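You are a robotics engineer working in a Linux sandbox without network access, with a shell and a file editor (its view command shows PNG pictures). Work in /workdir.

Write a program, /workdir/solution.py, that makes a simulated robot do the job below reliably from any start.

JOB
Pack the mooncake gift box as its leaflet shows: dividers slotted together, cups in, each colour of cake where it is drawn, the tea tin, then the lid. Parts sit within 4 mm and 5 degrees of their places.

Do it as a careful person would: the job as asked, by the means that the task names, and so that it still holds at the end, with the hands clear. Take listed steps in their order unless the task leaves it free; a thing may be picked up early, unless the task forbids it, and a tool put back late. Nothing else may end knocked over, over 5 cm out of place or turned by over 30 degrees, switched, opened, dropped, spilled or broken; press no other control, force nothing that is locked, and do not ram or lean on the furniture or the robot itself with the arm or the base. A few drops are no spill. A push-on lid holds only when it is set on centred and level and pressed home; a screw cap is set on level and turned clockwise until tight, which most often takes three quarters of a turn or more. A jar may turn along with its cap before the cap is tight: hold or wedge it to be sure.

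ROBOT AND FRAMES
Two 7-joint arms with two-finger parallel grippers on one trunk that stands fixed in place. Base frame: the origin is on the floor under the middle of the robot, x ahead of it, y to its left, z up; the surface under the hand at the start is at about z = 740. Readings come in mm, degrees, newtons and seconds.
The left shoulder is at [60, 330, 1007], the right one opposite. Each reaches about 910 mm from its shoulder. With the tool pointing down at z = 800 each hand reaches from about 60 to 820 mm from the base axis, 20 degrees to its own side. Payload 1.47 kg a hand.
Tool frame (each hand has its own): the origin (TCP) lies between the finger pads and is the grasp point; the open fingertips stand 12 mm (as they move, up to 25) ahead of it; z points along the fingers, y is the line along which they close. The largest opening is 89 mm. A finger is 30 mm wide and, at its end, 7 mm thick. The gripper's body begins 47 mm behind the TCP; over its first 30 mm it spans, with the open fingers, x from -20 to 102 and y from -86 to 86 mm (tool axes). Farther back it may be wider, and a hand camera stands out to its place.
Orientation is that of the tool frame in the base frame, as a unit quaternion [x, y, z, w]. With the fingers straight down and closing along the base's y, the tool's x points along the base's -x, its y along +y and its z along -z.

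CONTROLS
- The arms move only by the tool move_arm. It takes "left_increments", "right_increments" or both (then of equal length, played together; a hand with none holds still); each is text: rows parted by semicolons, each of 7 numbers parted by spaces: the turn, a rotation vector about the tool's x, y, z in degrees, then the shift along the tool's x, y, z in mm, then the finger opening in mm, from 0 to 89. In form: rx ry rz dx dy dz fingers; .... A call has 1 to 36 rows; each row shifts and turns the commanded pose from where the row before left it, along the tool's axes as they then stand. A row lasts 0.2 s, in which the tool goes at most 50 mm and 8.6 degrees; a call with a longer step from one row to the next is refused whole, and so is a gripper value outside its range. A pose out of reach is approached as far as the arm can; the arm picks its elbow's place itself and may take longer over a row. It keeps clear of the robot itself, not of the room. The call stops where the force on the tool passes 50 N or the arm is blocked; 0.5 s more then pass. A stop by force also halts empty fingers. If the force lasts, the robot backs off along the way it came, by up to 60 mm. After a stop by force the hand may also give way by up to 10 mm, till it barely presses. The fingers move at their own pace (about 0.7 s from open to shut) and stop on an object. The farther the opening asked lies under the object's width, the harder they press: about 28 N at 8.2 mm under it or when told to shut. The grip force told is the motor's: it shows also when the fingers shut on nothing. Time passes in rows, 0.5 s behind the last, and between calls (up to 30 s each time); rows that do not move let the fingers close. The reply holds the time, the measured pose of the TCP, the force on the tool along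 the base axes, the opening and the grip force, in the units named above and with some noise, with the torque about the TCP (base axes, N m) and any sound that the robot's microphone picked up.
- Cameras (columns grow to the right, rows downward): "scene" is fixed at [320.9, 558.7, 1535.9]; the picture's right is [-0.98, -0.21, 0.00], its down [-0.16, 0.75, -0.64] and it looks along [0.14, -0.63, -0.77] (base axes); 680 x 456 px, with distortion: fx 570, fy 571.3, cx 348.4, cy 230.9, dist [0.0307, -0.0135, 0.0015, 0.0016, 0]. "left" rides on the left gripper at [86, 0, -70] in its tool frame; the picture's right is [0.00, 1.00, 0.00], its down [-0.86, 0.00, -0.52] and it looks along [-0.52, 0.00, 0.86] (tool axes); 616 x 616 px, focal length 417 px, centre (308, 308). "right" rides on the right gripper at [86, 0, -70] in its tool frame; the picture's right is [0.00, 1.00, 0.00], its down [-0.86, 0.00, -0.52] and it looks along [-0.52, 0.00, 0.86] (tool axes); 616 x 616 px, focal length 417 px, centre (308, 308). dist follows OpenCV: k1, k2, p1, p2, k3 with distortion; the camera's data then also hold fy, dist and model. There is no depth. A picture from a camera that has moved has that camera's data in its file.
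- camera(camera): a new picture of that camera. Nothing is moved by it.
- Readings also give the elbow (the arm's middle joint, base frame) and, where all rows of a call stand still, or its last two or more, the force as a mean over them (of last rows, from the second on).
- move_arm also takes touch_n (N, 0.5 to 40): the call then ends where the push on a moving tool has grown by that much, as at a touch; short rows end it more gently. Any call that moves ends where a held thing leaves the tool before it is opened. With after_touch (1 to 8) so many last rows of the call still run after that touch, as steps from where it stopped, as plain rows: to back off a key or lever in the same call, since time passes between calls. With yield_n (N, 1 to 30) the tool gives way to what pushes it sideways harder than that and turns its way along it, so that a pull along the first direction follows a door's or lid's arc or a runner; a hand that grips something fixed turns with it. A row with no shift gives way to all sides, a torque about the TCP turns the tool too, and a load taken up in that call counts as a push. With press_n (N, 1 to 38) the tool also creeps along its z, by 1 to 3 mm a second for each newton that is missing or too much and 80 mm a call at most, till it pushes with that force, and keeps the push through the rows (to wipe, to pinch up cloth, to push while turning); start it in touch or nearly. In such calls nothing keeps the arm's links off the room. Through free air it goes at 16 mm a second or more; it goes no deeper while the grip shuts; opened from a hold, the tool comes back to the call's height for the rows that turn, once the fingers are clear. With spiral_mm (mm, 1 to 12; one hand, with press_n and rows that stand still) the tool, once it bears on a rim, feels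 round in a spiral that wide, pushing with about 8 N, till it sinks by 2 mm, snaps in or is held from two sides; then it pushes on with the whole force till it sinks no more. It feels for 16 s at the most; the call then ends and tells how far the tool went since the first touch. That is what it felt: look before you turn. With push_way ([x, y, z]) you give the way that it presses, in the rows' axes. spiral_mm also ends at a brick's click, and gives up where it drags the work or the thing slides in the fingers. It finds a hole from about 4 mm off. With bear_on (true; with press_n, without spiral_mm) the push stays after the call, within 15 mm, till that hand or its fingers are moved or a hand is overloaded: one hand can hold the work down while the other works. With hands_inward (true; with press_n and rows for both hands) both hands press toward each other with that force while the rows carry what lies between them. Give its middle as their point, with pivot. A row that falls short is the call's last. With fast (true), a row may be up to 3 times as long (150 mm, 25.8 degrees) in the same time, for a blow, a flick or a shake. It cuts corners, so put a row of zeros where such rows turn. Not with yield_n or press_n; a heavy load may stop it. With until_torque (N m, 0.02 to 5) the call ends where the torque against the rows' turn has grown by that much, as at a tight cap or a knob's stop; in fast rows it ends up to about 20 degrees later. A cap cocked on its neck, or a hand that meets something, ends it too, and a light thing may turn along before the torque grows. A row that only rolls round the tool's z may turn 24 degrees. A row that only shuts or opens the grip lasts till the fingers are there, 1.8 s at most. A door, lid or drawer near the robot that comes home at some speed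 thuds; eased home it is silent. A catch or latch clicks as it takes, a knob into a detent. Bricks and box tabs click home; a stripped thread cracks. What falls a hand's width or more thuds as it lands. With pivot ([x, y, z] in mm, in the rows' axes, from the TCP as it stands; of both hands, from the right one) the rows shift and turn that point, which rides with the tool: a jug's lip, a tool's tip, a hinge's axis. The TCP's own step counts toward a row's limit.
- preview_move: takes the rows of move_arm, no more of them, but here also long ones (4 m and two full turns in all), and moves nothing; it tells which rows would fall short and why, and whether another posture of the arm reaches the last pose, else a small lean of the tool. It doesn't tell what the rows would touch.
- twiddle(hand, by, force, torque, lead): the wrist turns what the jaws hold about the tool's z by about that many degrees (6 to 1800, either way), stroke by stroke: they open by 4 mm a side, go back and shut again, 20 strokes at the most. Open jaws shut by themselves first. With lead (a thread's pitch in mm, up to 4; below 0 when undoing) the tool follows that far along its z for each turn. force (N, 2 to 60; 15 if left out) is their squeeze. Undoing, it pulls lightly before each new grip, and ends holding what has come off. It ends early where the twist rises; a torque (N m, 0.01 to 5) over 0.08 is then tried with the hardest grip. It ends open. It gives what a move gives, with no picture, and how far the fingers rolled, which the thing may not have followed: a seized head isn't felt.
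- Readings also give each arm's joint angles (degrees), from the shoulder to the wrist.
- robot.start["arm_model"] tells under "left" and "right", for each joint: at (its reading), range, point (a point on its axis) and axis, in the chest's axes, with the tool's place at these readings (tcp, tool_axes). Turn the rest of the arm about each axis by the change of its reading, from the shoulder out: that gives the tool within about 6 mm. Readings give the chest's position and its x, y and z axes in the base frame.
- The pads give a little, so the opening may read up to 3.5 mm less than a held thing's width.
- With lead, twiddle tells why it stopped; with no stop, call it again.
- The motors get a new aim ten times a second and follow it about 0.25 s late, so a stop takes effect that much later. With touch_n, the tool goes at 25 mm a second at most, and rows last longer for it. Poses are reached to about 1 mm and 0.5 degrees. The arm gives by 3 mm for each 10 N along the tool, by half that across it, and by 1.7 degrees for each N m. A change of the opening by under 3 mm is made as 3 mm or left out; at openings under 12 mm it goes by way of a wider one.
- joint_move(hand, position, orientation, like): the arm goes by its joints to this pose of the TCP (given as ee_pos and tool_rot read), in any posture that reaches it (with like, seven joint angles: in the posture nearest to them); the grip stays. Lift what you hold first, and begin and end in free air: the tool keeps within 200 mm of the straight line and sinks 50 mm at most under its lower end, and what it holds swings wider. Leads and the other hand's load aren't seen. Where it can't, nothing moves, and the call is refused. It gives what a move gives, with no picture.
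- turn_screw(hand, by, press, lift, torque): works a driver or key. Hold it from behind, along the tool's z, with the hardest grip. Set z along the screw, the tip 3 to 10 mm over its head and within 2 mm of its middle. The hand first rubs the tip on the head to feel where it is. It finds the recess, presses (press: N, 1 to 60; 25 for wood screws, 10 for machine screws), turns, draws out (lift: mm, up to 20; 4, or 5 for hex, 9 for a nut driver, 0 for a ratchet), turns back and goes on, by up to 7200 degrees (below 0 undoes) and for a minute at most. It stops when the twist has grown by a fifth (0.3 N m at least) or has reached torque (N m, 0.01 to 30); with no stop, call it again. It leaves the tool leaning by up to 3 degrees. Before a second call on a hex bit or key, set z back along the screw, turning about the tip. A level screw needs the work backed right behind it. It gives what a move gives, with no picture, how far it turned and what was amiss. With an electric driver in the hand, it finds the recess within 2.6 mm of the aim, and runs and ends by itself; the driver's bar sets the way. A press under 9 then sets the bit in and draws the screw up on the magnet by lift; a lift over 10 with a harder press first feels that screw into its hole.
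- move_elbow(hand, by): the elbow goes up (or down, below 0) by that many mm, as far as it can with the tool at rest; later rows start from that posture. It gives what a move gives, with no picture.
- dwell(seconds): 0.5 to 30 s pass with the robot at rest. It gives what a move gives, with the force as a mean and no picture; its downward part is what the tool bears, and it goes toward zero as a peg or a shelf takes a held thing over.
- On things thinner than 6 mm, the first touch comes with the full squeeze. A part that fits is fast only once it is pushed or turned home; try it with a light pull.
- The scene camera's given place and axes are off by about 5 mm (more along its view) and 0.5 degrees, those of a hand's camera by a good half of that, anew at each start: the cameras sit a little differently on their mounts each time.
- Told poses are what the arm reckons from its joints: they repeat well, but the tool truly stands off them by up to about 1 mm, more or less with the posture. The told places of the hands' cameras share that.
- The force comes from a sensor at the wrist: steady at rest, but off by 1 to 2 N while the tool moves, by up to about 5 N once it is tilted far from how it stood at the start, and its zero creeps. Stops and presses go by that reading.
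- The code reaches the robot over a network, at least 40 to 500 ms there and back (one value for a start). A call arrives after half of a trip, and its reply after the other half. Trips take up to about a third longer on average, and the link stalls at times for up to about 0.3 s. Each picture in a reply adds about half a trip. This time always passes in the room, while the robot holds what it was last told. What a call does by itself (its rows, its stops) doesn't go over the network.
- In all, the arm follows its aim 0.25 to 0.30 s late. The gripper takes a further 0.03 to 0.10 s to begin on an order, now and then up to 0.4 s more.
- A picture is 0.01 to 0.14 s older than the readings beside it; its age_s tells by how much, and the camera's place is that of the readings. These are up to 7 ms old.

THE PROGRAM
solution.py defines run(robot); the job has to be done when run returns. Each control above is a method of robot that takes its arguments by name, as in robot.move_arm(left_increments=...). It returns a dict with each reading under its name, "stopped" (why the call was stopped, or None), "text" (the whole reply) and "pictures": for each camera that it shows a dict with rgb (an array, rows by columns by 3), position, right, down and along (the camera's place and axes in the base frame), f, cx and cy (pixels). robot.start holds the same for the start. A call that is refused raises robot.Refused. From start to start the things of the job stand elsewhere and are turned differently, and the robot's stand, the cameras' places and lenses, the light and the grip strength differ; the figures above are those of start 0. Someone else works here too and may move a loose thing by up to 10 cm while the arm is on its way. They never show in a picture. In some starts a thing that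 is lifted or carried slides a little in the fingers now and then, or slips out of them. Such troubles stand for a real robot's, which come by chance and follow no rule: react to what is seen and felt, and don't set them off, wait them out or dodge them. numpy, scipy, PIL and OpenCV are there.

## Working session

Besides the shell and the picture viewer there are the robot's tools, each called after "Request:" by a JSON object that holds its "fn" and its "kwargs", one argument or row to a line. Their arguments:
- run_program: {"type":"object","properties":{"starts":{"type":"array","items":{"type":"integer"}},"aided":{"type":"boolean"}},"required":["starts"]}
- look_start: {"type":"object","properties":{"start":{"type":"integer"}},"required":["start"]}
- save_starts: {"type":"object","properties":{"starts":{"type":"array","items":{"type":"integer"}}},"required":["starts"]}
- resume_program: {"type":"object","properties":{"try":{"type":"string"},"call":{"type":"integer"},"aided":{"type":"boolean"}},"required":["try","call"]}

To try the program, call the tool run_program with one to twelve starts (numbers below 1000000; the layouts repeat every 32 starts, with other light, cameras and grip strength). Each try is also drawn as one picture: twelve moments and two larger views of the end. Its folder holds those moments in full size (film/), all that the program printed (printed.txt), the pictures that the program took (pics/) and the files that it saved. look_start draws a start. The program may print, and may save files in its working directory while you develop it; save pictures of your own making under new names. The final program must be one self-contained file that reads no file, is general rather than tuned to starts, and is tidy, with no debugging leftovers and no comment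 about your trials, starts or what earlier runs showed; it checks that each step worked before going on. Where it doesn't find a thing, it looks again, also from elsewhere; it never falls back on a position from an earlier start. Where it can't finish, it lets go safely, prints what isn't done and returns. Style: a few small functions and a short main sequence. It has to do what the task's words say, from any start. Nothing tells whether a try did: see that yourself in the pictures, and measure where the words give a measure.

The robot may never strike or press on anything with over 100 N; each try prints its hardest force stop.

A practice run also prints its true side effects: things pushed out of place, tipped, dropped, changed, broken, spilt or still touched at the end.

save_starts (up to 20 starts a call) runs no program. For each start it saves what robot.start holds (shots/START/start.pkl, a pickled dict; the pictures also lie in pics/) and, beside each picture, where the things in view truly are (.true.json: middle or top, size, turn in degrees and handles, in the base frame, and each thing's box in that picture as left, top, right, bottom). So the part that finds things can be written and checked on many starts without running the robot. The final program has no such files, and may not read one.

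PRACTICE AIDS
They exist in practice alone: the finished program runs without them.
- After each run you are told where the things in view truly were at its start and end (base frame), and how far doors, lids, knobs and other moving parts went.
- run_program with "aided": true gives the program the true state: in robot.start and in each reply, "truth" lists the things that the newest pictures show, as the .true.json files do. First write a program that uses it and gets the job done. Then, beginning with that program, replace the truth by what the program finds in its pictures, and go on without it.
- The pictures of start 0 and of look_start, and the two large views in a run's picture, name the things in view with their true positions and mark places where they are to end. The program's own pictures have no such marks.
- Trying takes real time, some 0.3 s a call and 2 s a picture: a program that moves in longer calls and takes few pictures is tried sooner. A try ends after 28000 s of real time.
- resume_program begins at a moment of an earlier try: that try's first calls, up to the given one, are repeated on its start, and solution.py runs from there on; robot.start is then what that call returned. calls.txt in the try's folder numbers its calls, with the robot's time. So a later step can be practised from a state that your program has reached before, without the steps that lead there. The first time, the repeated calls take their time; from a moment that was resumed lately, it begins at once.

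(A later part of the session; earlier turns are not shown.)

Request:
{"fn": "run_program", "kwargs": {
  "starts": [1,56,63],
  "aided": true
}}

```text
start 1: the program ran to its end; ended at 362 s after 233 calls; force stops 0; side effects: gift green broken; gift pink broken; gift purple broken; picture: runs/026_start1/film.png
truly, at the start (base frame, mm): long divider middle [550.0, 258.0, 770.0], turned -90.0 degrees; short divider middle [460.0, 259.0, 770.0], turned -90.0 degrees; short divider middle [505.0, 258.0, 770.0], turned -90.0 degrees; cake cup middle [693.0, 52.0, 761.0], turned -90.0 degrees; mooncake middle [570.0, -349.0, 767.0], turned 83.0 degrees; cake cup middle [725.0, -93.0, 761.0], turned 170.0 degrees; mooncake middle [571.0, -193.0, 767.0], turned 162.0 degrees; cake cup middle [763.0, -374.0, 758.0], turned 80.0 degrees; mooncake middle [765.0, -282.0, 767.0], turned 82.0 degrees; cake cup middle [652.0, -215.0, 761.0], turned 127.0 degrees; mooncake middle [467.0, -316.0, 767.0], turned -34.0 degrees; cake cup middle [656.0, -330.0, 761.0], turned -99.0 degrees; mooncake middle [431.0, -33.0, 767.0], turned -178.0 degrees; tea tin middle [481.0, -236.0, 772.0], turned -90.0 degrees; mooncake box lid middle [675.0, 242.0, 774.0], turned -90.0 degrees; mooncake box middle [543.0, 8.0, 776.0], turned -90.0 degrees
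truly, at the end (base frame, mm): long divider middle [550.0, 258.0, 770.0], turned -90.0 degrees; short divider middle [460.0, 259.0, 770.0], turned -90.0 degrees; short divider middle [505.0, 258.0, 770.0], turned -90.0 degrees; cake cup middle [693.0, 52.0, 761.0], turned -90.0 degrees; mooncake middle [570.0, -348.0, 767.0], turned 84.0 degrees; cake cup middle [725.0, -93.0, 761.0], turned 170.0 degrees; mooncake middle [571.0, -193.0, 767.0], turned 164.0 degrees; cake cup middle [763.0, -374.0, 758.0], turned 80.0 degrees; mooncake middle [765.0, -282.0, 767.0], turned 82.0 degrees; cake cup middle [652.0, -215.0, 761.0], turned 127.0 degrees; mooncake middle [467.0, -317.0, 767.0], turned -31.0 degrees; cake cup middle [656.0, -330.0, 761.0], turned -99.0 degrees; mooncake middle [431.0, -33.0, 767.0], turned -178.0 degrees; tea tin middle [481.0, -236.0, 772.0], turned -90.0 degrees; mooncake box lid middle [675.0, 242.0, 774.0], turned -90.0 degrees; mooncake box middle [543.0, 8.0, 776.0], turned -90.0 degrees

start 56: the program ran to its end; ended at 424 s after 314 calls; force stops 0; side effects: gift green broken; picture: runs/026_start56/film.png
truly, at the start (base frame, mm): long divider middle [592.0, 211.0, 770.0], turned -91.0 degrees; short divider middle [502.0, 213.0, 770.0], turned -91.0 degrees; short divider middle [547.0, 212.0, 770.0], turned -91.0 degrees; cake cup middle [461.0, 75.0, 759.0], turned -11.0 degrees; mooncake middle [695.0, -382.0, 767.0], turned 87.0 degrees; cake cup middle [768.0, -95.0, 761.0], turned -48.0 degrees; mooncake middle [481.0, -199.0, 767.0], turned -71.0 degrees; cake cup middle [732.0, -175.0, 761.0], turned -91.0 degrees; mooncake middle [605.0, -284.0, 767.0], turned -51.0 degrees; cake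 cup middle [700.0, -270.0, 761.0], turned -112.0 degrees; mooncake middle [530.0, -396.0, 767.0], turned -90.0 degrees; cake cup middle [769.0, -392.0, 761.0], turned -160.0 degrees; mooncake middle [606.0, -204.0, 767.0], turned -11.0 degrees; tea tin middle [520.0, -283.0, 772.0], turned -91.0 degrees; mooncake box lid middle [716.0, 195.0, 774.0], turned -91.0 degrees; mooncake box middle [583.0, -38.0, 776.0], turned -91.0 degrees
truly, at the end (base frame, mm): long divider middle [592.0, 211.0, 770.0], turned -91.0 degrees; short divider middle [502.0, 213.0, 770.0], turned -91.0 degrees; short divider middle [547.0, 212.0, 770.0], turned -91.0 degrees; cake cup middle [460.0, 75.0, 758.0], turned -10.0 degrees; mooncake middle [697.0, -383.0, 767.0], turned 90.0 degrees; cake cup middle [768.0, -95.0, 761.0], turned -48.0 degrees; mooncake middle [482.0, -199.0, 767.0], turned -71.0 degrees; cake cup middle [732.0, -175.0, 761.0], turned -91.0 degrees; mooncake middle [605.0, -284.0, 767.0], turned -52.0 degrees; cake cup middle [700.0, -270.0, 761.0], turned -112.0 degrees; mooncake middle [530.0, -396.0, 767.0], turned -90.0 degrees; cake cup middle [769.0, -392.0, 761.0], turned -160.0 degrees; mooncake middle [606.0, -205.0, 767.0], turned -13.0 degrees; tea tin middle [521.0, -283.0, 772.0], turned -91.0 degrees; mooncake box lid middle [716.0, 195.0, 774.0], turned -91.0 degrees; mooncake box middle [583.0, -38.0, 776.0], turned -91.0 degrees

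start 63: the program ran to its end; ended at 396 s after 235 calls; force stops 0; side effects: none; picture: runs/026_start63/film.png
truly, at the start (base frame, mm): long divider middle [465.0, 312.0, 770.0], turned -84.0 degrees; short divider middle [376.0, 303.0, 770.0], turned -84.0 degrees; short divider middle [420.0, 307.0, 770.0], turned -84.0 degrees; cake cup middle [630.0, 122.0, 761.0], turned -84.0 degrees; mooncake middle [754.0, -260.0, 764.0], turned 23.0 degrees; cake cup middle [618.0, 36.0, 761.0], turned -90.0 degrees; mooncake middle [530.0, -285.0, 767.0], turned -92.0 degrees; cake cup middle [648.0, -57.0, 761.0], turned -84.0 degrees; mooncake middle [637.0, -266.0, 767.0], turned -98.0 degrees; cake cup middle [713.0, -179.0, 761.0], turned 148.0 degrees; mooncake middle [438.0, -296.0, 767.0], turned 30.0 degrees; cake cup middle [413.0, -111.0, 761.0], turned 110.0 degrees; mooncake middle [570.0, -93.0, 767.0], turned -49.0 degrees; tea tin middle [451.0, -187.0, 772.0], turned -84.0 degrees; mooncake box lid middle [591.0, 309.0, 774.0], turned -84.0 degrees; mooncake box middle [486.0, 62.0, 776.0], turned -84.0 degrees
truly, at the end (base frame, mm): long divider middle [465.0, 312.0, 770.0], turned -84.0 degrees; short divider middle [376.0, 303.0, 770.0], turned -84.0 degrees; short divider middle [420.0, 307.0, 770.0], turned -84.0 degrees; cake cup middle [630.0, 122.0, 761.0], turned -84.0 degrees; mooncake middle [755.0, -260.0, 764.0], turned 23.0 degrees; cake cup middle [618.0, 36.0, 761.0], turned -90.0 degrees; mooncake middle [531.0, -285.0, 767.0], turned -93.0 degrees; cake cup middle [648.0, -57.0, 761.0], turned -84.0 degrees; mooncake middle [637.0, -266.0, 767.0], turned -101.0 degrees; cake cup middle [713.0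, -179.0, 761.0], turned 148.0 degrees; mooncake middle [438.0, -296.0, 767.0], turned 29.0 degrees; cake cup middle [413.0, -111.0, 761.0], turned 110.0 degrees; mooncake middle [570.0, -93.0, 767.0], turned -49.0 degrees; tea tin middle [451.0, -187.0, 772.0], turned -84.0 degrees; mooncake box lid middle [591.0, 309.0, 774.0], turned -84.0 degrees; mooncake box middle [486.0, 62.0, 776.0], turned -84.0 degrees
```

```bash
cd /workdir && for s in 1 56 63; do echo == $s; cat runs/026_start$s/log.txt; cat runs/026_start$s/printed.txt; done; ls runs/026_start1; head -30 runs/026_start1/calls.txt
```

```text
== 1
0.0 0.4 0.3 0.6 0.2 0.1 0.1 0.0 0.0 0.1 0.0 0.1 0.1 0.1 1.2* 1.8* 0.7 0.4
0.0 0.1 0.3 0.0 0.0 0.0 0.1 0.0 0.0 0.0 0.1 0.0 0.1 0.0 0.9* 1.1* 0.1 0.2
0.1 0.3 0.1 0.1 0.0 0.0 0.1 0.0 0.4 0.0 0.1 0.1 0.0 0.1 0.5* 0.7* 0.1 0.0
== 56
4.2 4.7 1.0 2.3 1.0 2.2 0.7 1.8 0.7 0.6 1.0 0.9 1.0 1.2 0.1* 0.8* 0.1 0.1
6.2 6.4 5.7 6.0 6.3 6.6 6.4 6.6 6.1 6.0 7.0 6.7 6.7 6.3 8.0* 8.5* 6.0 6.0
7.0 5.9 7.7 6.7 5.5 6.7 6.3 6.3 6.1 7.0 6.8 6.8 6.3 6.0 8.6* 9.9* 6.4 7.4
6.7 4.1 4.7 6.2 4.8 4.9 5.9 5.9 6.0 5.9 3.9 5.7 3.9 24.1 4.3* 5.4* 2.8 2.9
== 63
4.3 4.4 4.5 5.7 3.9 4.8 5.3 5.1 3.9 4.5 4.8 5.5 3.8 4.1 6.2* 6.9* 4.0 4.5
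4.6 3.1 4.8 3.3 4.2 3.6 4.2 3.3 4.3 3.8 4.1 3.7 4.0 3.6 5.6* 5.3* 3.6 3.4
4.3 5.5 3.8 4.5 4.7 4.8 5.8 4.1 4.8 4.2 4.8 5.5 5.6 4.2 5.8* 6.7* 3.9 4.5
calls.txt
film
film.png
log.txt
pics
printed.txt
solution.py
1 5.1 s joint_move
2 10.5 s joint_move
3 12.9 s move_arm
4 13.2 s camera
5 17.7 s move_arm
6 21.6 s move_arm
7 22.6 s move_arm
8 24.9 s move_arm
9 26.5 s move_arm
10 28.1 s move_arm
11 29.4 s move_arm
12 31.1 s move_arm
13 32.8 s move_arm
14 34.3 s move_arm
15 35.5 s move_arm
16 37.2 s move_arm
17 38.9 s move_arm
18 39.9 s move_arm
19 41.0 s move_arm
20 42.6 s move_arm
21 44.2 s move_arm
22 45.8 s move_arm
23 47.1 s move_arm
24 48.7 s move_arm
25 50.3 s move_arm
26 51.3 s move_arm
27 52.3 s move_arm
28 54.2 s move_arm
29 55.8 s move_arm
30 57.4 s move_arm
```

```bash
cd /workdir && ls runs | tr '\n' ' '; echo; for d in runs/*_start1 runs/*_start33 runs/*_start56 runs/*_start63; do echo == $d; grep -h "grip 40\|grip 36" $d/log.txt 2>/dev/null | cut -c1-100; done
```

```text
002_start1 004_start0 005_start0 006_start0 007_start0 008_start0 009_start11 009_start13 009_start23 009_start4 009_start5 009_start6 010_start0 010_start1 010_start11 010_start2 011_start0 011_start1 011_start11 011_start2 012_start1 012_start11 012_start3 012_start4 012_start5 012_start6 012_start7 012_start8 013_start1 013_start13 013_start23 013_start4 013_start5 013_start8 014_start1 014_start5 015_start1 015_start5 016_start1 016_start33 016_start37 017_start1 017_start65 018_start1 019_start1 019_start10 019_start23 019_start4 019_start9 020_start1 020_start12 020_start14 020_start15 020_start16 020_start4 021_start4 021_start44 021_start46 021_start47 021_start48 021_start49 021_start50 021_start51 022_start51 022_start52 022_start53 022_start54 022_start56 022_start57 022_start58 022_start59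 023_start59 023_start60 023_start61 023_start62 023_start63 023_start66 023_start67 023_start69 023_start70 023_start71 023_start72 023_start75 024_start73 024_start74 024_start77 024_start87 025_start1 025_start54 025_start56 025_start59 025_start63 026_start1 026_start56 026_start63 
== runs/002_start1
== runs/010_start1
== runs/011_start1
== runs/012_start1
== runs/013_start1
[358 p94 708s]   grip 40.5: 40.9 1.1 [706.4 -79.7 791.4] [0.8, 0.5, -0.6] [5.2, 62.0, 31.4, 57.1, -2
[393 p102 776s]   grip 40.5: 40.9 0.1 [ 572.2 -194.8  791.9] [0.5, 0.8, -0.4] [-18.6, 30.8, 35.9, 11
[436 p114 860s]   grip 40.5: 40.0 0.1 [ 573.6 -192.4  792.1] [0.8, 0.1, -0.6] [3.2, 26.3, 12.5, 113.
[479 p126 946s]   grip 40.5: 40.0 0.1 [ 570.2 -191.9  791.9] [0.7, 0.1, -1.0] [3.1, 25.6, 12.6, 114.
[521 p138 1028s]   grip 40.5: 40.0 0.4 [ 571.8 -191.7  793.2] [0.3, 0.0, -1.2] [3.0, 25.8, 12.8, 114
[565 p150 1112s]   grip 40.5: 40.0 0.3 [ 573.9 -191.8  792. ] [0.5, 0.3, -0.7] [3.3, 26.3, 12.6, 113
[608 p162 1195s]   grip 40.5: 40.0 0.0 [ 576.5 -192.1  792.6] [0.5, 0.7, -0.5] [3.1, 26.6, 12.7, 113
[648 p174 1275s]   grip 40.5: 40.0 0.1 [ 577.6 -192.   792.1] [0.0, 0.2, -1.0] [3.3, 26.9, 12.4, 112
[691 p186 1357s]   grip 40.5: 40.0 0.1 [ 579.  -191.2  792.2] [0.5, 0.3, -0.6] [3.5, 27.1, 12.3, 112
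== runs/014_start1
== runs/015_start1
== runs/016_start1
== runs/017_start1
== runs/018_start1
== runs/019_start1
[311 p95 651s]   grip 40 (2.4s): 42.0 5.2 [ 765.4 -282.7  787.1] [0.7, 0.5, -0.5] [-18.5, 66.9, 47.9
[336 p103 703s]   grip 40 (2.1s): 41.7 6.3 [706.5 -83.2 793.4] [0.7, 0.3, -0.5] [-1.5, 66.3, 46.7, 5
[361 p111 756s]   grip 40 (2.2s): 41.7 5.7 [ 573.3 -195.4  793.3] [0.8, 0.0, -0.1] [-34.9, 41.3, 55.
[392 p119 818s]   grip 40 (2.5s): 41.7 6.5 [ 571.9 -351.7  794.1] [0.5, 0.3, 1.8] [-57.6, 41.4, 60.6
[420 p127 876s]   grip 40 (1.9s): 42.0 6.4 [429.9 -35.1 793.2] [0.8, 0.2, -0.7] [-13.8, 27.8, 53.3, 
[451 p135 933s]   grip 40 (1.9s): 42.0 8.3 [ 470.2 -319.6  793. ] [0.7, 0.3, -0.3] [-80.2, 50.6, 83.
[526 p155 1086s]   grip 40 (1.6s): 40.0 0.2 [543.4   8.9 834.8] [0.1, 0.5, 0.5] [13.8, 32.0, 23.2, 9
== runs/020_start1
== runs/025_start1
== runs/026_start1
== runs/016_start33
== runs/022_start56
[329 p102 597s]   grip 40 (1.6s): 42.0 8.6 [ 605.9 -283.4  793.2] [-1.2, 0.5, 0.1] [-31.8, 35.9, 41.
[361 p110 650s]   grip 40 (1.9s): 42.4 7.8 [ 481.8 -200.   792.7] [-1.2, 0.3, -0.2] [-30.4, 17.7, 46
[391 p118 703s]   grip 40 (2.0s): 42.4 9.4 [ 695.3 -382.4  793.5] [-1.6, 0.5, 2.3] [-27.4, 48.6, 31.
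[424 p126 758s]   grip 40 (1.6s): 42.0 8.5 [ 607.3 -203.6  793.1] [-1.6, 0.4, -0.1] [-14.1, 34.5, 30
[448 p134 806s]   grip 40 (1.6s): 42.8 8.6 [ 530.7 -395.8  792.8] [-1.3, 0.4, -0.4] [-37.5, 19.7, 29
[516 p154 941s]   grip 40 (1.4s): 40.1 0.1 [583.2 -39.1 834.7] [0.1, 0.8, 0.1] [18.6, 43.2, 23.1, 80
== runs/025_start56
== runs/026_start56
== runs/023_start63
[310 p93 683s]   grip 40 (1.8s): 42.5 5.9 [ 636.4 -264.8  793.1] [0.2, -0.2, 0.5] [-10.6, 35.2, 19.7
[340 p101 741s]   grip 40 (1.9s): 42.8 6.1 [ 530.  -284.7  793.4] [0.7, 0.1, 0.9] [-57.7, 37.8, 65.9
[370 p109 807s]   grip 40 (2.1s): 42.8 6.6 [ 753.3 -265.   789. ] [-0.1, -0.1, 2.4] [-23.3, 65.2, 46
[402 p117 869s]   grip 40 (1.7s): 42.0 3.7 [618.7  81.1 793.4] [0.5, -0.4, 1.2] [12.2, 69.7, 54.0, 5
[437 p129 943s]   grip 40 (1.9s): 41.5 3.9 [619.6  80.1 793.2] [0.0, -0.1, 0.6] [-0.3, 43.8, 31.2, 9
[464 p137 1001s]   grip 40 (1.8s): 42.0 5.8 [570.4 -91.7 793.2] [0.2, -0.2, 1.0] [17.5, 54.5, 34.5, 
[498 p148 1081s]   grip 40 (2.2s): 42.8 6.2 [ 436.7 -296.8  792.3] [0.3, 0.1, 0.3] [-36.9, 3.2, 41.4
[569 p168 1232s]   grip 40 (1.8s): 40.0 0.0 [485.1  62.8 835.9] [-0.1, 0.2, 0.1] [9.1, 17.5, 24.0, 1
== runs/025_start63
== runs/026_start63
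```

```bash
cd /workdir && for d in runs/0[12]*; do n=$(grep -h "grip 40\|grip 36" $d/log.txt 2>/dev/null | sed -E 's/.*grip ([0-9]+)[^:]*: ([0-9.]+) ([0-9.]+).*/\1:\2\/\3/' | tr '\n' ' '); [ -n "$n" ] && echo $(basename $d) $n; done
```

```text
011_start2 40:40.5/0.2
012_start11 40:39.9/0.0
012_start3 40:39.9/0.0
012_start6 40:40.0/0.0
012_start7 40:40.0/0.2
012_start8 40:40.0/0.1
013_start1 40:40.9/1.1 40:40.9/0.1 40:40.0/0.1 40:40.0/0.1 40:40.0/0.4 40:40.0/0.3 40:40.0/0.0 40:40.0/0.1 40:40.0/0.1
013_start13 40:41.6/3.9 40:40.8/0.6 40:40.0/0.1
013_start5 40:41.4/3.4 40:40.7/1.0 40:40.7/0.1 40:41.1/2.2 40:40.7/1.1 40:40.0/0.1
013_start8 40:40.8/3.6 40:42.0/4.4 40:38.0/18.2 40:40.4/1.0 40:40.8/0.0 40:40.0/0.1
019_start1 40:42.0/5.2 40:41.7/6.3 40:41.7/5.7 40:41.7/6.5 40:42.0/6.4 40:42.0/8.3 40:40.0/0.2
019_start10 40:41.9/6.6 40:42.2/8.9 40:41.9/8.7 40:42.9/9.2 40:41.9/6.9 40:40.0/0.2
019_start23 40:42.6/7.9 40:42.9/8.6 40:42.9/8.5 40:42.9/8.2 40:42.2/6.0 40:39.9/0.1
019_start4 40:42.4/6.5 40:42.8/7.4 40:42.4/6.8 40:42.0/5.0 40:42.8/7.2 40:42.8/7.8 40:42.8/7.6 40:40.0/0.0
019_start9 40:42.8/7.1 40:42.8/5.8 40:42.8/6.5 40:42.5/6.0 40:42.8/6.2 40:40.0/0.0
021_start4 40:42.4/6.6 40:42.4/6.4 40:42.4/6.8 40:42.4/6.1 40:42.0/6.2 40:42.8/8.5 40:42.8/6.2 40:42.8/8.0 40:42.8/8.2 40:39.6/0.1
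021_start44 40:42.0/5.3 40:42.8/6.8 40:42.8/6.3 40:42.8/6.0 40:42.8/6.5 40:40.0/0.1
021_start46 40:42.4/8.6 40:42.4/7.3 40:42.0/6.1 40:41.6/5.3 40:41.6/5.8 40:39.9/0.1
021_start47 40:42.4/6.9 40:42.8/8.7 40:42.4/6.7 40:42.0/5.0 40:42.4/8.7 40:40.0/0.1
021_start48 40:42.4/8.1 40:42.4/6.8 40:42.4/8.6 40:41.6/6.3 40:42.4/7.5 40:40.0/0.1
021_start49 40:42.0/6.1 40:42.3/7.2 40:42.3/6.3 40:42.3/7.0 40:42.0/6.4 40:40.0/0.0
021_start50 40:41.9/7.0 40:42.5/6.9 40:41.6/4.9 40:42.5/6.4 40:41.9/6.8 40:40.0/0.1
021_start51 40:39.6/0.1 36:35.6/0.1 40:40.0/0.4 36:33.5/2.3 40:40.0/0.2 36:36.0/0.5 40:39.6/0.3 36:36.0/0.2 40:40.0/0.5 36:36.4/0.1 40:39.6/0.4 36:36.4/0.1 40:40.0/0.5 36:33.5/2.1
022_start51 40:42.5/5.5 40:42.8/6.7 40:42.5/6.0 40:43.2/6.6 40:42.8/7.2 40:42.8/7.2 40:42.8/5.8 40:40.0/0.0
022_start52 40:42.3/7.1 40:42.9/7.9 40:42.9/9.3 40:42.0/6.6 40:42.9/8.0 40:39.9/0.0
022_start53 40:42.9/6.7 40:42.9/7.0 40:42.9/8.5 40:42.5/7.8 40:42.5/5.3 40:40.0/0.1
022_start54 40:42.8/4.6 40:42.4/5.5 40:43.2/5.0 40:42.4/4.3 40:42.0/4.6 40:40.0/0.0
022_start56 40:42.0/8.6 40:42.4/7.8 40:42.4/9.4 40:42.0/8.5 40:42.8/8.6 40:40.1/0.1
022_start57 40:42.4/7.2 40:42.1/6.9 40:42.4/7.5 40:42.4/7.3 40:41.6/6.0 40:40.0/0.0
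022_start58 40:42.2/7.3 40:41.9/8.1 40:42.2/7.8 40:41.9/6.5 40:41.9/6.8 40:39.9/0.1
023_start59 40:42.5/7.3 40:42.5/9.1 40:42.5/7.8 40:42.5/7.8 40:42.2/8.1 40:40.1/0.1
023_start60 40:41.4/6.6 40:42.5/8.9 40:42.2/7.0 40:42.2/8.2 40:42.2/8.1 40:40.0/0.0
023_start61 40:42.8/6.3 40:42.2/4.7 40:42.8/5.9 40:42.8/6.1 40:42.5/7.0 40:40.1/0.0
023_start62 40:42.7/6.6 40:43.2/5.3 40:42.5/5.4 40:42.7/7.0 40:42.5/4.4 40:40.1/0.1
023_start63 40:42.5/5.9 40:42.8/6.1 40:42.8/6.6 40:42.0/3.7 40:41.5/3.9 40:42.0/5.8 40:42.8/6.2 40:40.0/0.0
023_start66 40:42.9/7.2 40:42.5/6.9 40:42.1/4.5 40:42.1/6.0 40:42.1/4.7 40:42.9/8.6 40:42.9/6.5 40:40.2/0.0
023_start67 40:42.5/5.9 40:42.8/7.2 40:42.5/6.1 40:42.5/5.3 40:42.0/4.4 40:42.5/6.1 40:40.0/0.1
023_start69 40:42.5/7.4 40:42.2/6.9 40:42.2/6.7 40:42.5/6.9 40:42.2/6.3 40:40.0/0.1
023_start70 40:42.5/6.9 40:42.2/6.3 40:42.8/8.9 40:42.8/7.8 40:42.5/8.3 40:40.1/0.0
023_start71 40:41.9/5.2 40:42.5/5.8 40:42.8/6.7 40:42.8/6.6 40:42.5/5.3 40:42.5/6.2 40:40.0/0.0
023_start72 40:41.4/5.0 40:42.2/6.1 40:42.9/7.4 40:42.9/6.2 40:42.9/6.6 40:42.2/4.6 40:40.0/0.0
023_start75 40:42.9/7.2 40:42.9/7.1 40:42.9/7.3 40:42.9/6.8 40:42.9/7.0 40:42.2/5.3 40:40.0/0.1
024_start73 40:42.8/6.3 40:42.8/6.0 40:40.0/0.0 36:36.0/0.1 40:43.2/5.4 40:42.8/4.9 40:42.8/4.8 40:42.8/6.2 40:40.4/0.0
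024_start74 40:41.5/6.1 40:42.5/8.9 40:42.2/7.7 40:39.4/0.0 36:35.7/0.0 40:42.2/8.8 40:42.5/9.0 40:42.2/6.2 40:42.5/7.1 40:40.1/0.1
024_start77 40:42.5/7.0 40:42.5/6.7 40:42.8/6.9 40:42.5/6.7 40:42.5/6.5 40:42.0/5.0 40:40.0/0.1
024_start87 40:42.5/4.6 40:42.0/6.1 40:39.5/0.1 36:35.5/0.0 40:42.5/6.7 40:39.5/0.0 36:35.5/0.0 40:42.5/5.7 40:42.5/6.1 40:42.8/6.2 40:41.5/4.3 40:40.0/0.1
```

```bash
cd /workdir && for d in runs/014_start1 runs/015_start1 runs/016_start1 runs/017_start1 runs/018_start1 runs/020_start1; do echo "=== $d"; awk '/^def run\(robot\)/{n++; buf=""} {buf=buf"\n"$0} END{print buf}' $d/solution.py | tail -22 | cut -c1-200; echo '--- log'; cat $d/log.txt $d/printed.txt 2>/dev/null | cut -c1-420 | head -24; done
```

```text
=== runs/014_start1
        arm.call(robot.move_arm, right_increments=';'.join(f'0 0 0 0 0 0 {x}' for x in gaps))
        return f"{arm.reply['right_finger_gap']:.1f}/{arm.reply['right_grasp_force']:.1f}"
    print('air', [(x, g(52, 52, 52, x, x, x)) for x in np.arange(45, 40, -.5)], file=out)
    print('air ramp', [(x, g(52, 52, 52, x + 6.2, x + 6.2, x + 6.2, x, x, x)) for x in np.arange(45, 40, -1.)], file=out)
    cakes = [t for t in T if t['name'] == 'mooncake' and t['tilt'] < 3 and t['centre'][0] < 700]
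    for n, t in enumerate(cakes[:4]):
        c = np.array(t['centre'], float)
        others = np.array([o['centre'] for o in T if o is not t and o['name'] in ('mooncake', 'cake cup', 'tea tin')])
        best = None
        for yaw in range(0, 360, 15):
            P = shift(*c[:2], c[2] + .5 + 15.5 - 19) @ turn(z=yaw) @ DOWN @ shift(z=-tip(43))
            if arm.reaches(P) and arm.reaches(shift(z=90) @ P):
                room = min(norm(others[:, :2] - apply(P, np.array([0, s * 38., 0]))[:2], axis=1).min() for s in (1, -1))
                if best is None or room > best[0]: best = room, P, yaw
        if best is None or best[0] < 48 or c[1] > -130: continue
        P = best[1]
        arm.travel(shift(z=70) @ P, gap=62); arm.move(P, step=10); arm.settle(P)
        print('cake', c, 'rel yaw', (best[2] - t['yaw']) % 90, file=out)
        for x in np.arange(45, 39.9, -.5):
            print('  ', x, [g(52, 52, 52, x, x, x, x) for _ in range(3)], g(*[x] * 10), file=out, flush=True)
        print('   again', [g(52, 52, 52, x, x, x, x) for x in (45, 44, 43, 42)], file=out, flush=True)
        g(62, 62, 62); arm.move(shift(z=70) @ P)
--- log
air [(np.float64(45.0), '44.8/0.1'), (np.float64(44.5), '44.8/0.2'), (np.float64(44.0), '44.0/0.2'), (np.float64(43.5), '44.0/0.0'), (np.float64(43.0), '42.8/0.1'), (np.float64(42.5), '42.8/0.1'), (np.float64(42.0), '42.0/0.0'), (np.float64(41.5), '40.9/0.1'), (np.float64(41.0), '40.9/0.0'), (np.float64(40.5), '40.0/0.0')]
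air ramp [(np.float64(45.0), '44.8/0.0'), (np.float64(44.0), '44.0/0.1'), (np.float64(43.0), '42.8/0.0'), (np.float64(42.0), '42.0/0.0'), (np.float64(41.0), '40.9/0.0')]
cake [ 570. -349.  767.] rel yaw 22.0
   45.0 ['45.1/0.5', '45.1/0.5', '45.1/0.0'] 45.1/0.1
   44.5 ['44.5/1.2', '44.8/0.6', '44.8/1.1'] 44.8/0.5
   44.0 ['44.5/0.8', '44.5/0.6', '44.0/1.0'] 44.0/1.1
   43.5 ['44.0/2.0', '43.7/0.2', '43.7/0.0'] 43.7/0.0
   43.0 ['43.7/0.0', '43.7/0.0', '43.7/0.1'] 43.7/0.0
   42.5 ['42.8/0.5', '42.8/0.7', '43.1/0.5'] 43.1/0.1
   42.0 ['42.3/0.6', '42.3/0.7', '42.0/1.4'] 42.0/1.5
   41.5 ['42.0/1.8', '41.7/0.1', '41.7/0.1'] 41.7/0.7
   41.0 ['40.9/1.0', '41.2/0.9', '41.2/0.3'] 41.2/0.9
   40.5 ['40.9/1.0', '41.2/0.9', '41.2/1.1'] 41.2/0.7
   40.0 ['42.3/0.1', '40.0/0.8', '40.0/0.5'] 40.0/0.4
   again ['44.8/0.0', '44.0/0.1', '42.8/0.1', '42.0/0.1']
cake [ 571. -193.  767.] rel yaw 18.0
   45.0 ['44.8/0.1', '44.8/0.0', '44.8/0.2'] 44.8/0.2
   44.5 ['44.5/1.3', '44.5/1.1', '44.5/0.1'] 44.5/0.3
   44.0 ['44.0/1.2', '44.5/0.8', '44.5/1.4'] 44.5/0.6
   43.5 ['44.0/0.6', '44.0/1.2', '43.7/1.5'] 43.7/1.3
   43.0 ['43.1/1.4', '42.3/0.1', '42.3/0.2'] 42.3/0.1
   42.5 ['42.3/0.1', '42.3/0.1', '42.3/0.2'] 42.3/0.1
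   42.0 ['42.0/0.7', '42.3/0.8', '42.3/0.4'] 42.3/0.0
   41.5 ['41.7/0.8', '42.0/0.8', '42.3/0.2'] 42.3/0.7
=== runs/015_start1
        c = np.array(t['centre'], float)
        others = np.array([o['centre'] for o in T if o is not t and o['name'] in ('mooncake', 'cake cup', 'tea tin')])
        best = None
        for yaw in range(0, 360, 15):
            P = shift(*c[:2], c[2] + .5 + 15.5 - 19) @ turn(z=yaw) @ DOWN @ shift(z=-tip(43))
            if arm.reaches(P) and arm.reaches(shift(z=90) @ P):
                room = min(norm(others[:, :2] - apply(P, np.array([0, s * 38., 0]))[:2], axis=1).min() for s in (1, -1))
                if best is None or room > best[0]: best = room, P, yaw
        if best is None or best[0] < 48 or c[1] > -130: continue
        P = best[1]
        arm.travel(shift(z=70) @ P, gap=62 if t['name'] == 'mooncake' else 70); arm.move(P, step=10); arm.settle(P)
        print(t['name'], c, 'rel yaw', (best[2] - t['yaw']) % 90, file=out)
        def once(o, x):
            g(o, o, o); t0 = arm.reply['t']; r = g(x); dt = arm.reply['t'] - t0
            return f"{r}({dt:.1f}) {g(x)} {g(x, x, x, x, x)}"
        if t['name'] == 'tea tin':
            for x in (54, 53, 52.5, 52, 51.5, 51, 50, 48): print('   tin', x, once(70, x), '|', once(70, x), file=out, flush=True)
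            g(70, 70, 70); arm.move(shift(z=70) @ P); continue
        x = (41, 42.5, 40, 41.5)[n % 4]; n += 1
        for _ in range(3): print('  ', x, ' | '.join(once(62, x) for _ in range(4)), file=out, flush=True)
        print('   gauge 41', once(62, 41), file=out)
        g(62, 62, 62); arm.move(shift(z=70) @ P)
--- log
mooncake [ 570. -349.  767.] rel yaw 22.0
   41 42.8/4.5(2.0) 42.8/4.8 42.8/4.4 | 42.8/4.4(2.0) 42.8/4.6 42.8/4.2 | 42.3/2.0(1.3) 40.3/0.0 40.9/0.1 | 40.9/0.0(1.5) 40.9/0.1 40.9/0.4
   41 40.9/0.1(1.2) 40.9/0.0 40.9/0.1 | 40.9/0.1(1.3) 40.9/0.2 40.9/0.0 | 40.9/0.1(1.3) 40.9/0.0 40.9/0.0 | 40.9/0.0(1.2) 40.9/0.0 40.9/0.0
   41 40.9/0.1(1.3) 40.9/0.0 40.9/0.0 | 40.9/0.0(1.5) 40.9/0.1 40.9/0.1 | 40.9/0.0(1.3) 40.9/0.1 40.9/0.0 | 40.9/0.1(1.3) 40.9/0.0 40.9/0.1
   gauge 41 40.9/0.1(1.2) 40.9/0.0 40.9/0.0
mooncake [ 571. -193.  767.] rel yaw 18.0
   42.5 42.8/0.8(1.8) 42.8/1.0 42.8/0.9 | 42.8/1.3(1.2) 42.8/0.7 42.8/0.2 | 43.1/1.0(1.2) 43.1/0.8 43.1/1.1 | 42.3/1.0(1.2) 42.3/0.5 42.3/1.1
   42.5 42.8/1.2(1.2) 42.8/1.3 42.8/1.1 | 43.1/1.0(1.2) 43.1/1.1 43.1/0.5 | 42.3/1.0(1.2) 42.3/1.7 42.3/1.1 | 42.8/1.1(1.2) 42.8/1.1 42.8/1.2
   42.5 43.1/0.3(1.3) 43.1/0.7 43.1/0.8 | 42.3/1.1(1.3) 42.3/1.2 42.3/1.1 | 42.8/1.0(1.2) 42.8/0.6 42.8/1.5 | 42.8/0.4(1.2) 43.1/0.3 43.1/1.0
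   gauge 41 41.2/3.9(1.2) 41.2/3.8 41.2/3.6
mooncake [ 467. -316.  767.] rel yaw 49.0
   40 41.7/5.5(1.8) 41.7/5.8 41.7/5.3 | 41.7/5.5(2.2) 41.7/5.2 41.7/4.7 | 41.7/6.6(1.9) 41.7/6.3 41.7/6.0 | 41.7/5.3(2.0) 41.7/5.0 41.7/5.4
   40 41.7/5.1(2.1) 41.7/5.7 41.7/5.1 | 41.7/5.1(2.0) 41.7/5.8 41.7/5.4 | 41.2/5.3(2.1) 41.2/6.2 41.2/5.7 | 41.7/5.7(2.0) 41.7/5.6 41.7/5.2
   40 41.2/5.8(1.8) 41.2/5.5 41.2/5.7 | 41.7/4.1(1.9) 41.7/4.8 41.7/4.2 | 41.2/5.4(1.8) 41.2/5.2 41.2/5.9 | 49.6/0.7(2.1) 40.9/1.9 40.9/1.9
   gauge 41 41.2/1.4(1.4) 41.2/1.9 41.2/0.4
tea tin [ 481. -236.  772.] rel yaw 60.0
   tin 54 54.0/0.0(1.2) 54.0/0.0 54.0/0.1 | 54.0/0.0(1.2) 54.0/0.0 54.0/0.0
   tin 53 53.2/0.5(1.3) 53.2/0.2 53.2/1.0 | 53.2/0.3(1.3) 53.2/0.2 53.2/0.2
   tin 52.5 53.2/3.0(1.2) 53.2/2.4 53.2/1.4 | 53.2/2.6(1.2) 53.2/2.9 53.2/3.1
   tin 52 53.2/27.1(1.7) 53.2/27.1 53.2/27.1 | 53.2/27.6(1.3) 53.2/26.7 53.2/27.0
   tin 51.5 53.2/17.5(1.4) 53.2/17.7 53.2/18.3 | 53.2/17.7(1.2) 53.2/17.8 53.2/17.7
   tin 51 53.2/18.0(1.2) 53.2/17.8 53.2/17.6 | 53.2/18.0(1.3) 53.2/18.0 53.2/17.6
   tin 50 53.2/18.7(1.4) 53.2/18.3 53.2/18.6 | 53.2/17.3(1.4) 53.2/18.4 53.2/17.9
   tin 48 53.2/16.5(2.0) 53.2/17.3 53.2/16.5 | 53.2/16.5(2.0) 53.2/17.1 53.2/16.7
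=== runs/016_start1
            if arm.reaches(P) and arm.reaches(shift(z=90) @ P):
                room = min(norm(others[:, :2] - apply(P, np.array([0, s * 38., 0]))[:2], axis=1).min() for s in (1, -1))
                if best is None or room > best[0]: best = room, P, yaw
        if best is None or best[0] < 48 or c[1] > -130: continue
        P = best[1]
        arm.travel(shift(z=70) @ P, gap=62 if t['name'] == 'mooncake' else 70); arm.move(P, step=10); arm.settle(P)
        print(t['name'], c, 'rel yaw', (best[2] - t['yaw']) % 90, file=out)
        def once(o, x, lift=False):
            g(o, o, o); t0 = arm.reply['t']; r = g(x); dt = arm.reply['t'] - t0
            r = f"{r}({dt:.1f}) {g(x, x, x)}"
            if lift:
                try:
                    arm.move(shift(z=25) @ P, step=10); r += f" up {arm.reply['right_grasp_force']}"
                    tt = [u for u in robot.camera(camera='right')['truth'] if u['name'] == 'mooncake' and norm(np.array(u['centre'])[:2] - c[:2]) < 20]
                    r += f" z{tt[0]['centre'][2] - c[2] if tt else '?'}"
                except Trouble as e: r += ' T:' + str(e)[:60]
                try: arm.move(P, step=5)
                except Trouble as e: r += ' T2:' + str(e)[:60]
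            return r
        x = (43.5, 44, 43, 43.5)[n % 4]; n += 1
        for k in range(3): print('  ', x, ' | '.join(once((62, 62, 51)[k], x, i == 3) for i in range(4)), file=out, flush=True)
        g(62, 62, 62); arm.move(shift(z=70) @ P)
--- log
mooncake [ 570. -349.  767.] rel yaw 22.0
   43.5 41.2/20.1(1.3) 43.7/0.0 | 43.7/0.0(1.5) 43.7/0.1 | 43.7/0.1(1.2) 43.7/0.0 | 43.7/0.0(1.2) 43.7/0.1 up 0.0 z0.0
   43.5 43.7/0.1(1.2) 43.7/0.1 | 43.7/0.2(1.2) 43.7/0.1 | 43.7/0.1(1.2) 43.7/0.0 | 43.7/0.1(1.2) 43.7/0.1 up 0.1 z0.0
   43.5 43.7/0.1(1.3) 43.7/0.1 | 43.7/0.1(1.3) 43.7/0.2 | 43.7/0.1(1.2) 43.7/0.0 | 43.7/0.1(1.2) 43.7/0.1 up 0.1 z0.0
mooncake [ 571. -193.  767.] rel yaw 18.0
   44 44.0/0.8(1.3) 44.0/1.0 | 44.5/0.4(1.2) 44.5/0.9 | 44.5/0.6(1.3) 44.5/0.3 | 44.0/1.8(1.2) 44.0/0.9 up 0.7 z25.0
   44 44.0/0.5(1.2) 44.0/0.8 | 44.5/1.0(1.3) 44.5/0.7 | 44.5/0.2(1.2) 44.5/0.1 | 44.0/0.6(1.3) 44.0/0.9 up 0.8 z25.0
   44 44.0/0.7(1.3) 44.0/1.0 | 44.5/0.8(1.2) 44.5/0.5 | 44.5/0.2(1.2) 44.5/0.3 | 44.5/0.1(1.2) 44.5/0.0 up 0.0 z0.0
mooncake [ 467. -316.  767.] rel yaw 49.0
   43 40.0/18.2(1.4) 45.6/0.0 | 42.3/0.0(1.3) 42.3/0.1 | 42.3/0.1(1.2) 42.3/0.0 | 42.3/0.0(1.3) 42.3/0.1 up 0.1 z0.0
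   43 42.3/0.1(1.3) 42.3/0.1 | 42.3/0.1(1.5) 42.3/0.1 | 42.3/0.1(1.2) 42.3/0.1 | 42.3/0.1(1.2) 42.3/0.0 up 0.0 z0.0
   43 42.3/0.0(1.2) 42.3/0.0 | 42.3/0.0(1.3) 42.3/0.0 | 42.3/0.2(1.3) 42.3/0.1 | 42.3/0.1(1.3) 42.3/0.1 up 0.1 z0.0
=== runs/017_start1
        print('air', a, [(round(d, 1), g(62, 62) and g(a), g(a - d)) for d in (2.5, 3.05, 3.5, 4, 4.5, 5, 5.5, 6.1)], file=out)
    cakes = [t for t in T if t['name'] == 'mooncake' and t['tilt'] < 3 and t['centre'][0] < 700]
    n = 0
    for t in cakes:
        c = np.array(t['centre'], float)
        others = np.array([o['centre'] for o in T if o is not t and o['name'] in ('mooncake', 'cake cup', 'tea tin')])
        best = None
        for yaw in range(0, 360, 15):
            P = shift(*c[:2], c[2] + .5 + 15.5 - 19) @ turn(z=yaw) @ DOWN @ shift(z=-tip(43))
            if arm.reaches(P) and arm.reaches(shift(z=90) @ P):
                room = min(norm(others[:, :2] - apply(P, np.array([0, s * 38., 0]))[:2], axis=1).min() for s in (1, -1))
                if best is None or room > best[0]: best = room, P, yaw
        if best is None or best[0] < 48 or c[1] > -130: continue
        P = best[1]
        arm.travel(shift(z=70) @ P, gap=62 if t['name'] == 'mooncake' else 70); arm.move(P, step=10); arm.settle(P)
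        print(t['name'], c, 'rel yaw', (best[2] - t['yaw']) % 90, file=out)
        def once(o, x):
            g(62); g(o); t0 = arm.reply['t']; r = g(x); dt = arm.reply['t'] - t0
            return f"{r}({dt:.1f}) {g(x)}"
        o, x = ((47.2, 41), (47.2, 41), (46.6, 40.4), (47.2, 41))[n % 4]; n += 1
        for k in range(3): print('  ', o, x, ' | '.join(once(o, x) for i in range(6)), file=out, flush=True)
        g(62, 62, 62); arm.move(shift(z=70) @ P)
--- log
air 46 [(2.5, '45.9/0.2', '42.8/0.2'), (3.0, '45.9/0.1', '42.8/0.1'), (3.5, '45.9/0.1', '42.8/0.0'), (4, '45.9/0.0', '42.0/0.1'), (4.5, '45.9/0.0', '40.9/0.0'), (5, '45.9/0.0', '40.9/0.1'), (5.5, '45.9/0.0', '40.0/0.0'), (6.1, '45.9/0.1', '40.0/0.0')]
air 45.3 [(2.5, '44.8/0.1', '42.0/0.1'), (3.0, '44.8/0.1', '42.0/0.0'), (3.5, '44.8/0.1', '42.0/0.0'), (4, '44.8/0.0', '40.9/0.0'), (4.5, '44.8/0.0', '40.9/0.0'), (5, '44.8/0.1', '40.0/0.0'), (5.5, '44.8/0.1', '40.0/0.0'), (6.1, '44.8/0.1', '38.9/0.1')]
mooncake [ 570. -349.  767.] rel yaw 22.0
   47.2 41 41.2/0.0(2.2) 41.2/0.9 | 41.2/0.3(1.2) 41.2/0.7 | 41.2/0.0(1.0) 41.2/0.0 | 41.2/0.0(1.2) 41.2/0.0 | 41.2/0.1(1.2) 41.2/0.1 | 41.2/0.1(1.2) 41.2/0.1
   47.2 41 41.2/0.1(1.2) 41.2/0.0 | 41.2/0.1(1.3) 41.2/0.1 | 41.2/0.0(1.2) 41.2/0.0 | 41.2/0.0(1.2) 41.2/0.0 | 41.2/0.1(1.2) 41.2/0.0 | 41.2/0.0(1.2) 41.2/0.0
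   47.2 41 41.2/0.1(1.3) 41.2/0.0 | 41.2/0.1(1.2) 41.2/0.1 | 41.2/0.0(1.3) 41.2/0.0 | 41.2/0.1(1.2) 41.2/0.0 | 41.2/0.1(1.3) 41.2/0.0 | 41.2/0.1(1.3) 41.2/0.1
mooncake [ 571. -193.  767.] rel yaw 18.0
   47.2 41 40.9/0.1(2.1) 41.2/0.7 | 41.2/0.3(1.3) 41.2/0.7 | 41.2/0.2(1.2) 41.2/0.3 | 41.2/0.0(1.2) 41.2/0.0 | 41.2/0.1(1.2) 41.2/0.1 | 41.7/0.1(1.2) 41.7/0.0
   47.2 41 41.7/0.0(1.3) 41.7/0.1 | 41.7/0.0(1.3) 41.7/0.1 | 41.7/0.1(1.3) 41.7/0.0 | 41.7/0.1(1.3) 41.7/0.1 | 41.7/0.0(1.2) 41.7/0.1 | 41.7/0.1(1.2) 41.7/0.1
   47.2 41 41.7/0.0(1.2) 41.7/0.1 | 41.7/0.0(1.2) 41.7/0.1 | 41.7/0.1(1.3) 41.7/0.1 | 41.7/0.0(1.2) 41.7/0.0 | 41.7/0.1(1.3) 41.7/0.1 | 40.9/1.1(1.3) 40.9/0.7
mooncake [ 467. -316.  767.] rel yaw 49.0
   46.6 40.4 41.7/7.6(2.0) 42.0/5.5 | 42.0/5.0(2.1) 42.0/4.5 | 42.0/5.6(2.0) 42.0/5.6 | 42.0/4.6(2.1) 42.0/4.0 | 36.7/0.1(2.0) 40.9/0.1 | 40.9/0.1(1.3) 40.9/0.0
   46.6 40.4 40.9/0.1(1.2) 40.9/0.0 | 40.9/0.1(1.2) 40.9/0.1 | 40.9/0.1(1.2) 40.9/0.0 | 40.9/0.2(1.3) 40.9/0.0 | 40.9/0.0(1.2) 40.9/0.0 | 40.0/0.1(1.3) 40.0/0.0
   46.6 40.4 40.0/0.0(1.2) 40.0/0.2 | 40.0/0.0(1.2) 40.0/0.1 | 40.0/0.0(1.3) 40.0/0.0 | 40.0/0.1(1.3) 40.0/0.0 | 40.0/0.1(1.2) 40.0/0.0 | 40.0/0.1(1.2) 40.0/0.0
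=== runs/018_start1
        for yaw in range(0, 360, 15):
            P = shift(*c[:2], c[2] + .5 + 15.5 - 19) @ turn(z=yaw) @ DOWN @ shift(z=-tip(43))
            if arm.reaches(P) and arm.reaches(shift(z=90) @ P):
                room = min(norm(others[:, :2] - apply(P, np.array([0, s * 38., 0]))[:2], axis=1).min() for s in (1, -1))
                if best is None or room > best[0]: best = room, P, yaw
        if best is None or best[0] < 48 or c[1] > -130: continue
        P = best[1]
        arm.travel(shift(z=70) @ P, gap=62 if t['name'] == 'mooncake' else 70); arm.move(P, step=10); arm.settle(P)
        print(t['name'], c, 'rel yaw', (best[2] - t['yaw']) % 90, file=out)
        def mv(x):
            arm.gap = x
            arm.call(robot.move_arm, right_increments=f'0 0 0 0.3 0 0 {x};0 0 0 -0.3 0 0 {x}')
            return f"{arm.reply['right_finger_gap']:.1f}/{arm.reply['right_grasp_force']:.1f}"
        def once(o, x, f):
            g(o); t0 = arm.reply['t']; r = f(x); dt = arm.reply['t'] - t0
            return f"{r}({dt:.1f}) {f(x)}"
        if t['name'] == 'tea tin':
            for x in (52, 51.5, 51, 50, 49, 48, 47, 46): print('   tin moving', x, once(70, x, mv), '|', once(70, x, g), file=out, flush=True)
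            g(70, 70, 70); arm.move(shift(z=70) @ P); continue
        o, x, f = ((62, 41, mv), (62, 39.5, g), (62, 38.5, g))[n % 3]; n += 1
        for k in range(3): print('  ', o, x, f.__name__, ' | '.join(once(o, x, f) for i in range(5)), file=out, flush=True)
        g(62, 62, 62); arm.move(shift(z=70) @ P)
--- log
mooncake [ 570. -349.  767.] rel yaw 22.0
   62 41 mv 42.8/4.5(2.0) 42.8/4.7 | 42.8/4.5(1.6) 42.8/4.3 | 41.2/0.1(2.6) 41.7/0.0 | 41.7/0.0(1.5) 41.7/0.0 | 41.7/0.0(1.6) 41.7/0.1
   62 41 mv 41.7/0.0(1.5) 41.7/0.0 | 41.7/0.1(1.4) 41.7/0.1 | 41.7/0.1(1.4) 41.7/0.1 | 41.7/0.0(1.4) 41.7/0.0 | 41.7/0.1(1.4) 41.7/0.0
   62 41 mv 41.7/0.1(1.7) 41.7/0.1 | 41.7/0.0(1.7) 41.7/0.0 | 41.7/0.1(1.4) 41.7/0.0 | 41.7/0.1(1.4) 41.7/0.0 | 41.7/0.0(1.5) 41.7/0.1
mooncake [ 571. -193.  767.] rel yaw 18.0
   62 39.5 g 41.2/8.8(2.0) 40.9/6.9 | 41.2/5.7(1.8) 41.2/5.9 | 41.2/5.4(2.0) 41.2/5.4 | 41.2/5.6(2.0) 41.2/4.7 | 40.9/5.6(2.0) 40.9/5.8
   62 39.5 g 40.9/6.2(1.2) 40.9/6.1 | 40.3/0.0(2.1) 40.3/0.6 | 40.0/1.2(1.3) 40.0/1.5 | 39.2/0.1(2.0) 39.2/0.0 | 39.2/0.0(1.2) 39.2/0.0
   62 39.5 g 39.2/0.0(1.3) 39.2/0.1 | 39.2/0.1(1.2) 39.2/0.1 | 39.2/0.0(1.2) 39.2/0.1 | 39.2/0.0(1.2) 39.2/0.1 | 39.2/0.2(1.2) 39.2/0.0
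mooncake [ 467. -316.  767.] rel yaw 49.0
   62 38.5 g 40.3/8.0(2.0) 40.3/7.5 | 40.3/8.2(1.4) 40.3/8.3 | 40.0/6.7(2.0) 40.0/6.5 | 40.3/5.0(2.0) 40.3/5.6 | 40.0/6.7(1.8) 40.0/6.6
   62 38.5 g 40.0/5.6(1.8) 40.0/5.5 | 40.0/5.8(2.0) 40.0/5.6 | 40.0/5.4(2.0) 40.0/5.4 | 40.0/5.0(2.0) 40.0/5.4 | 40.0/5.8(1.8) 40.0/5.9
   62 38.5 g 40.0/5.9(2.0) 40.0/4.9 | 40.0/5.3(1.8) 40.0/5.6 | 40.0/4.8(2.0) 40.0/5.2 | 40.0/5.4(2.0) 40.0/5.6 | 40.0/5.1(1.8) 40.0/5.5
tea tin [ 481. -236.  772.] rel yaw 60.0
   tin moving 52 53.2/26.9(1.9) 53.2/27.4 | 53.2/27.3(1.4) 53.2/26.7
   tin moving 51.5 53.2/18.3(1.4) 53.2/18.0 | 53.2/18.1(1.4) 53.2/17.8
   tin moving 51 53.2/17.6(1.6) 53.2/17.7 | 53.2/17.2(1.3) 53.2/17.6
   tin moving 50 53.2/17.9(1.6) 53.2/17.9 | 53.2/18.7(1.4) 53.2/18.0
   tin moving 49 53.2/17.9(1.7) 53.2/18.6 | 53.2/18.6(1.2) 53.2/18.5
   tin moving 48 53.2/16.9(2.2) 53.2/16.2 | 53.2/16.5(2.0) 53.2/17.1
   tin moving 47 53.2/27.1(2.4) 53.2/27.4 | 53.2/26.8(2.2) 53.2/26.9
   tin moving 46 53.2/27.5(2.2) 53.2/27.2 | 53.2/26.8(2.1) 53.2/27.1
=== runs/020_start1
    p = Packer(robot)
    p.survey()
    b = p.bench
    for arm in p.arms:
        for thing in (b.box, b.lid):
            for a in (90, 0, -90):
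                near = b.box.pose @ turn(z=180 + a * arm.sign) @ DOWN
                for name, off in (('far', shift(25, -45, -210)), ('mid', shift(-25, 0, -110)), ('near', shift(-40, 0, -65))):
                    if (thing is b.box and name == 'far') or (thing is b.lid and name == 'mid'):
                        continue
                    over = shift(*thing.pose[:3, 3]) @ turn(z=tilt_and_yaw(near @ DOWN)[1])
                    for away, lean in sorted(product(range(-180, 180, 20), (0, 15, -15, 30, -30)), key=lambda c: abs(c[0]) + 3 * abs(c[1])):
                        pose = over @ turn(z=away) @ turn(y=lean) @ DOWN @ off
                        if arm.reaches(pose) and b.clearance(apply(pose, hand_points(89))) > 9:
                            try:
                                p.views(arm, [pose])
                                log('CALVIEW', arm.side, thing.name, name, a, away, lean)
                            except Trouble:
                                pass
                            break
    for arm in p.arms:
        arm.park()
--- log
[11 p6 24s]   search board [599.7   8.2 746. ] 0
[11 p6 24s]   search lid [676.1 245.8 761.5] 0
[11 p6 24s]   search box [544.2  11.9 776. ] 0
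[17 p9 47s]   calib 0.97/0.94 [-1.3 -0.4 -1.6] [ 0. -0. -0.] [544.    8.1 776. ] tilt 0 ERR [1.  0.1 0. ] truetilt 0 dyaw -0.6
[24 p12 62s]   calib 0.97/0.96 [0.  1.7 3.4] [-0.1 -0.   0. ] [543.4   7.9 776. ] tilt 0 ERR [ 0.4 -0.1  0. ] truetilt 0 dyaw -0.4
[24 p12 62s]   track lid True 0.67/0.48/0.51 [676.  242.2 761.5] tilt 0 ERR [1.  0.2 0. ] truetilt 0 dyaw -0.5
[24 p12 62s]   search long divider [550.8 258.5 770. ] 0
[24 p12 62s]   search short divider [505.7 258.7 770. ] 0
[24 p12 62s]   search short divider [460.9 259.4 770. ] 0
[24 p12 62s]   search cup for the yellow cake [ 657.1 -330.6  761. ] 0
[24 p12 62s]   search cup for the pink cake [ 653.3 -216.   761. ] 0
[24 p12 62s]   search cup for the green cake [694.   52.8 761. ] 0
[24 p12 62s]   search cup for the white cake [725.9 -94.7 761. ] 0
[24 p12 62s]   search cup for the purple cake [ 765.1 -374.7  755.6] 19
[24 p12 62s]   search yellow cake [ 766.4 -283.5  767.5] 0
[24 p12 62s]   search pink cake [ 572.9 -193.8  767.5] 0
[24 p12 62s]   search green cake [ 571.3 -350.   767.5] 0
[24 p12 62s]   search white cake [431.4 -33.5 767.5] 0
[24 p12 62s]   search purple cake [ 468.8 -317.   767.5] 0
[24 p12 62s]   search tea tin [ 482.6 -237.4  772.5] 0
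[26 p13 85s] CALVIEW left box mid 90 0 0
[28 p14 87s] CALVIEW left box near 90 0 0
[30 p15 91s] CALVIEW left box mid 0 0 0
[32 p16 93s] CALVIEW left box near 0 0 0
```

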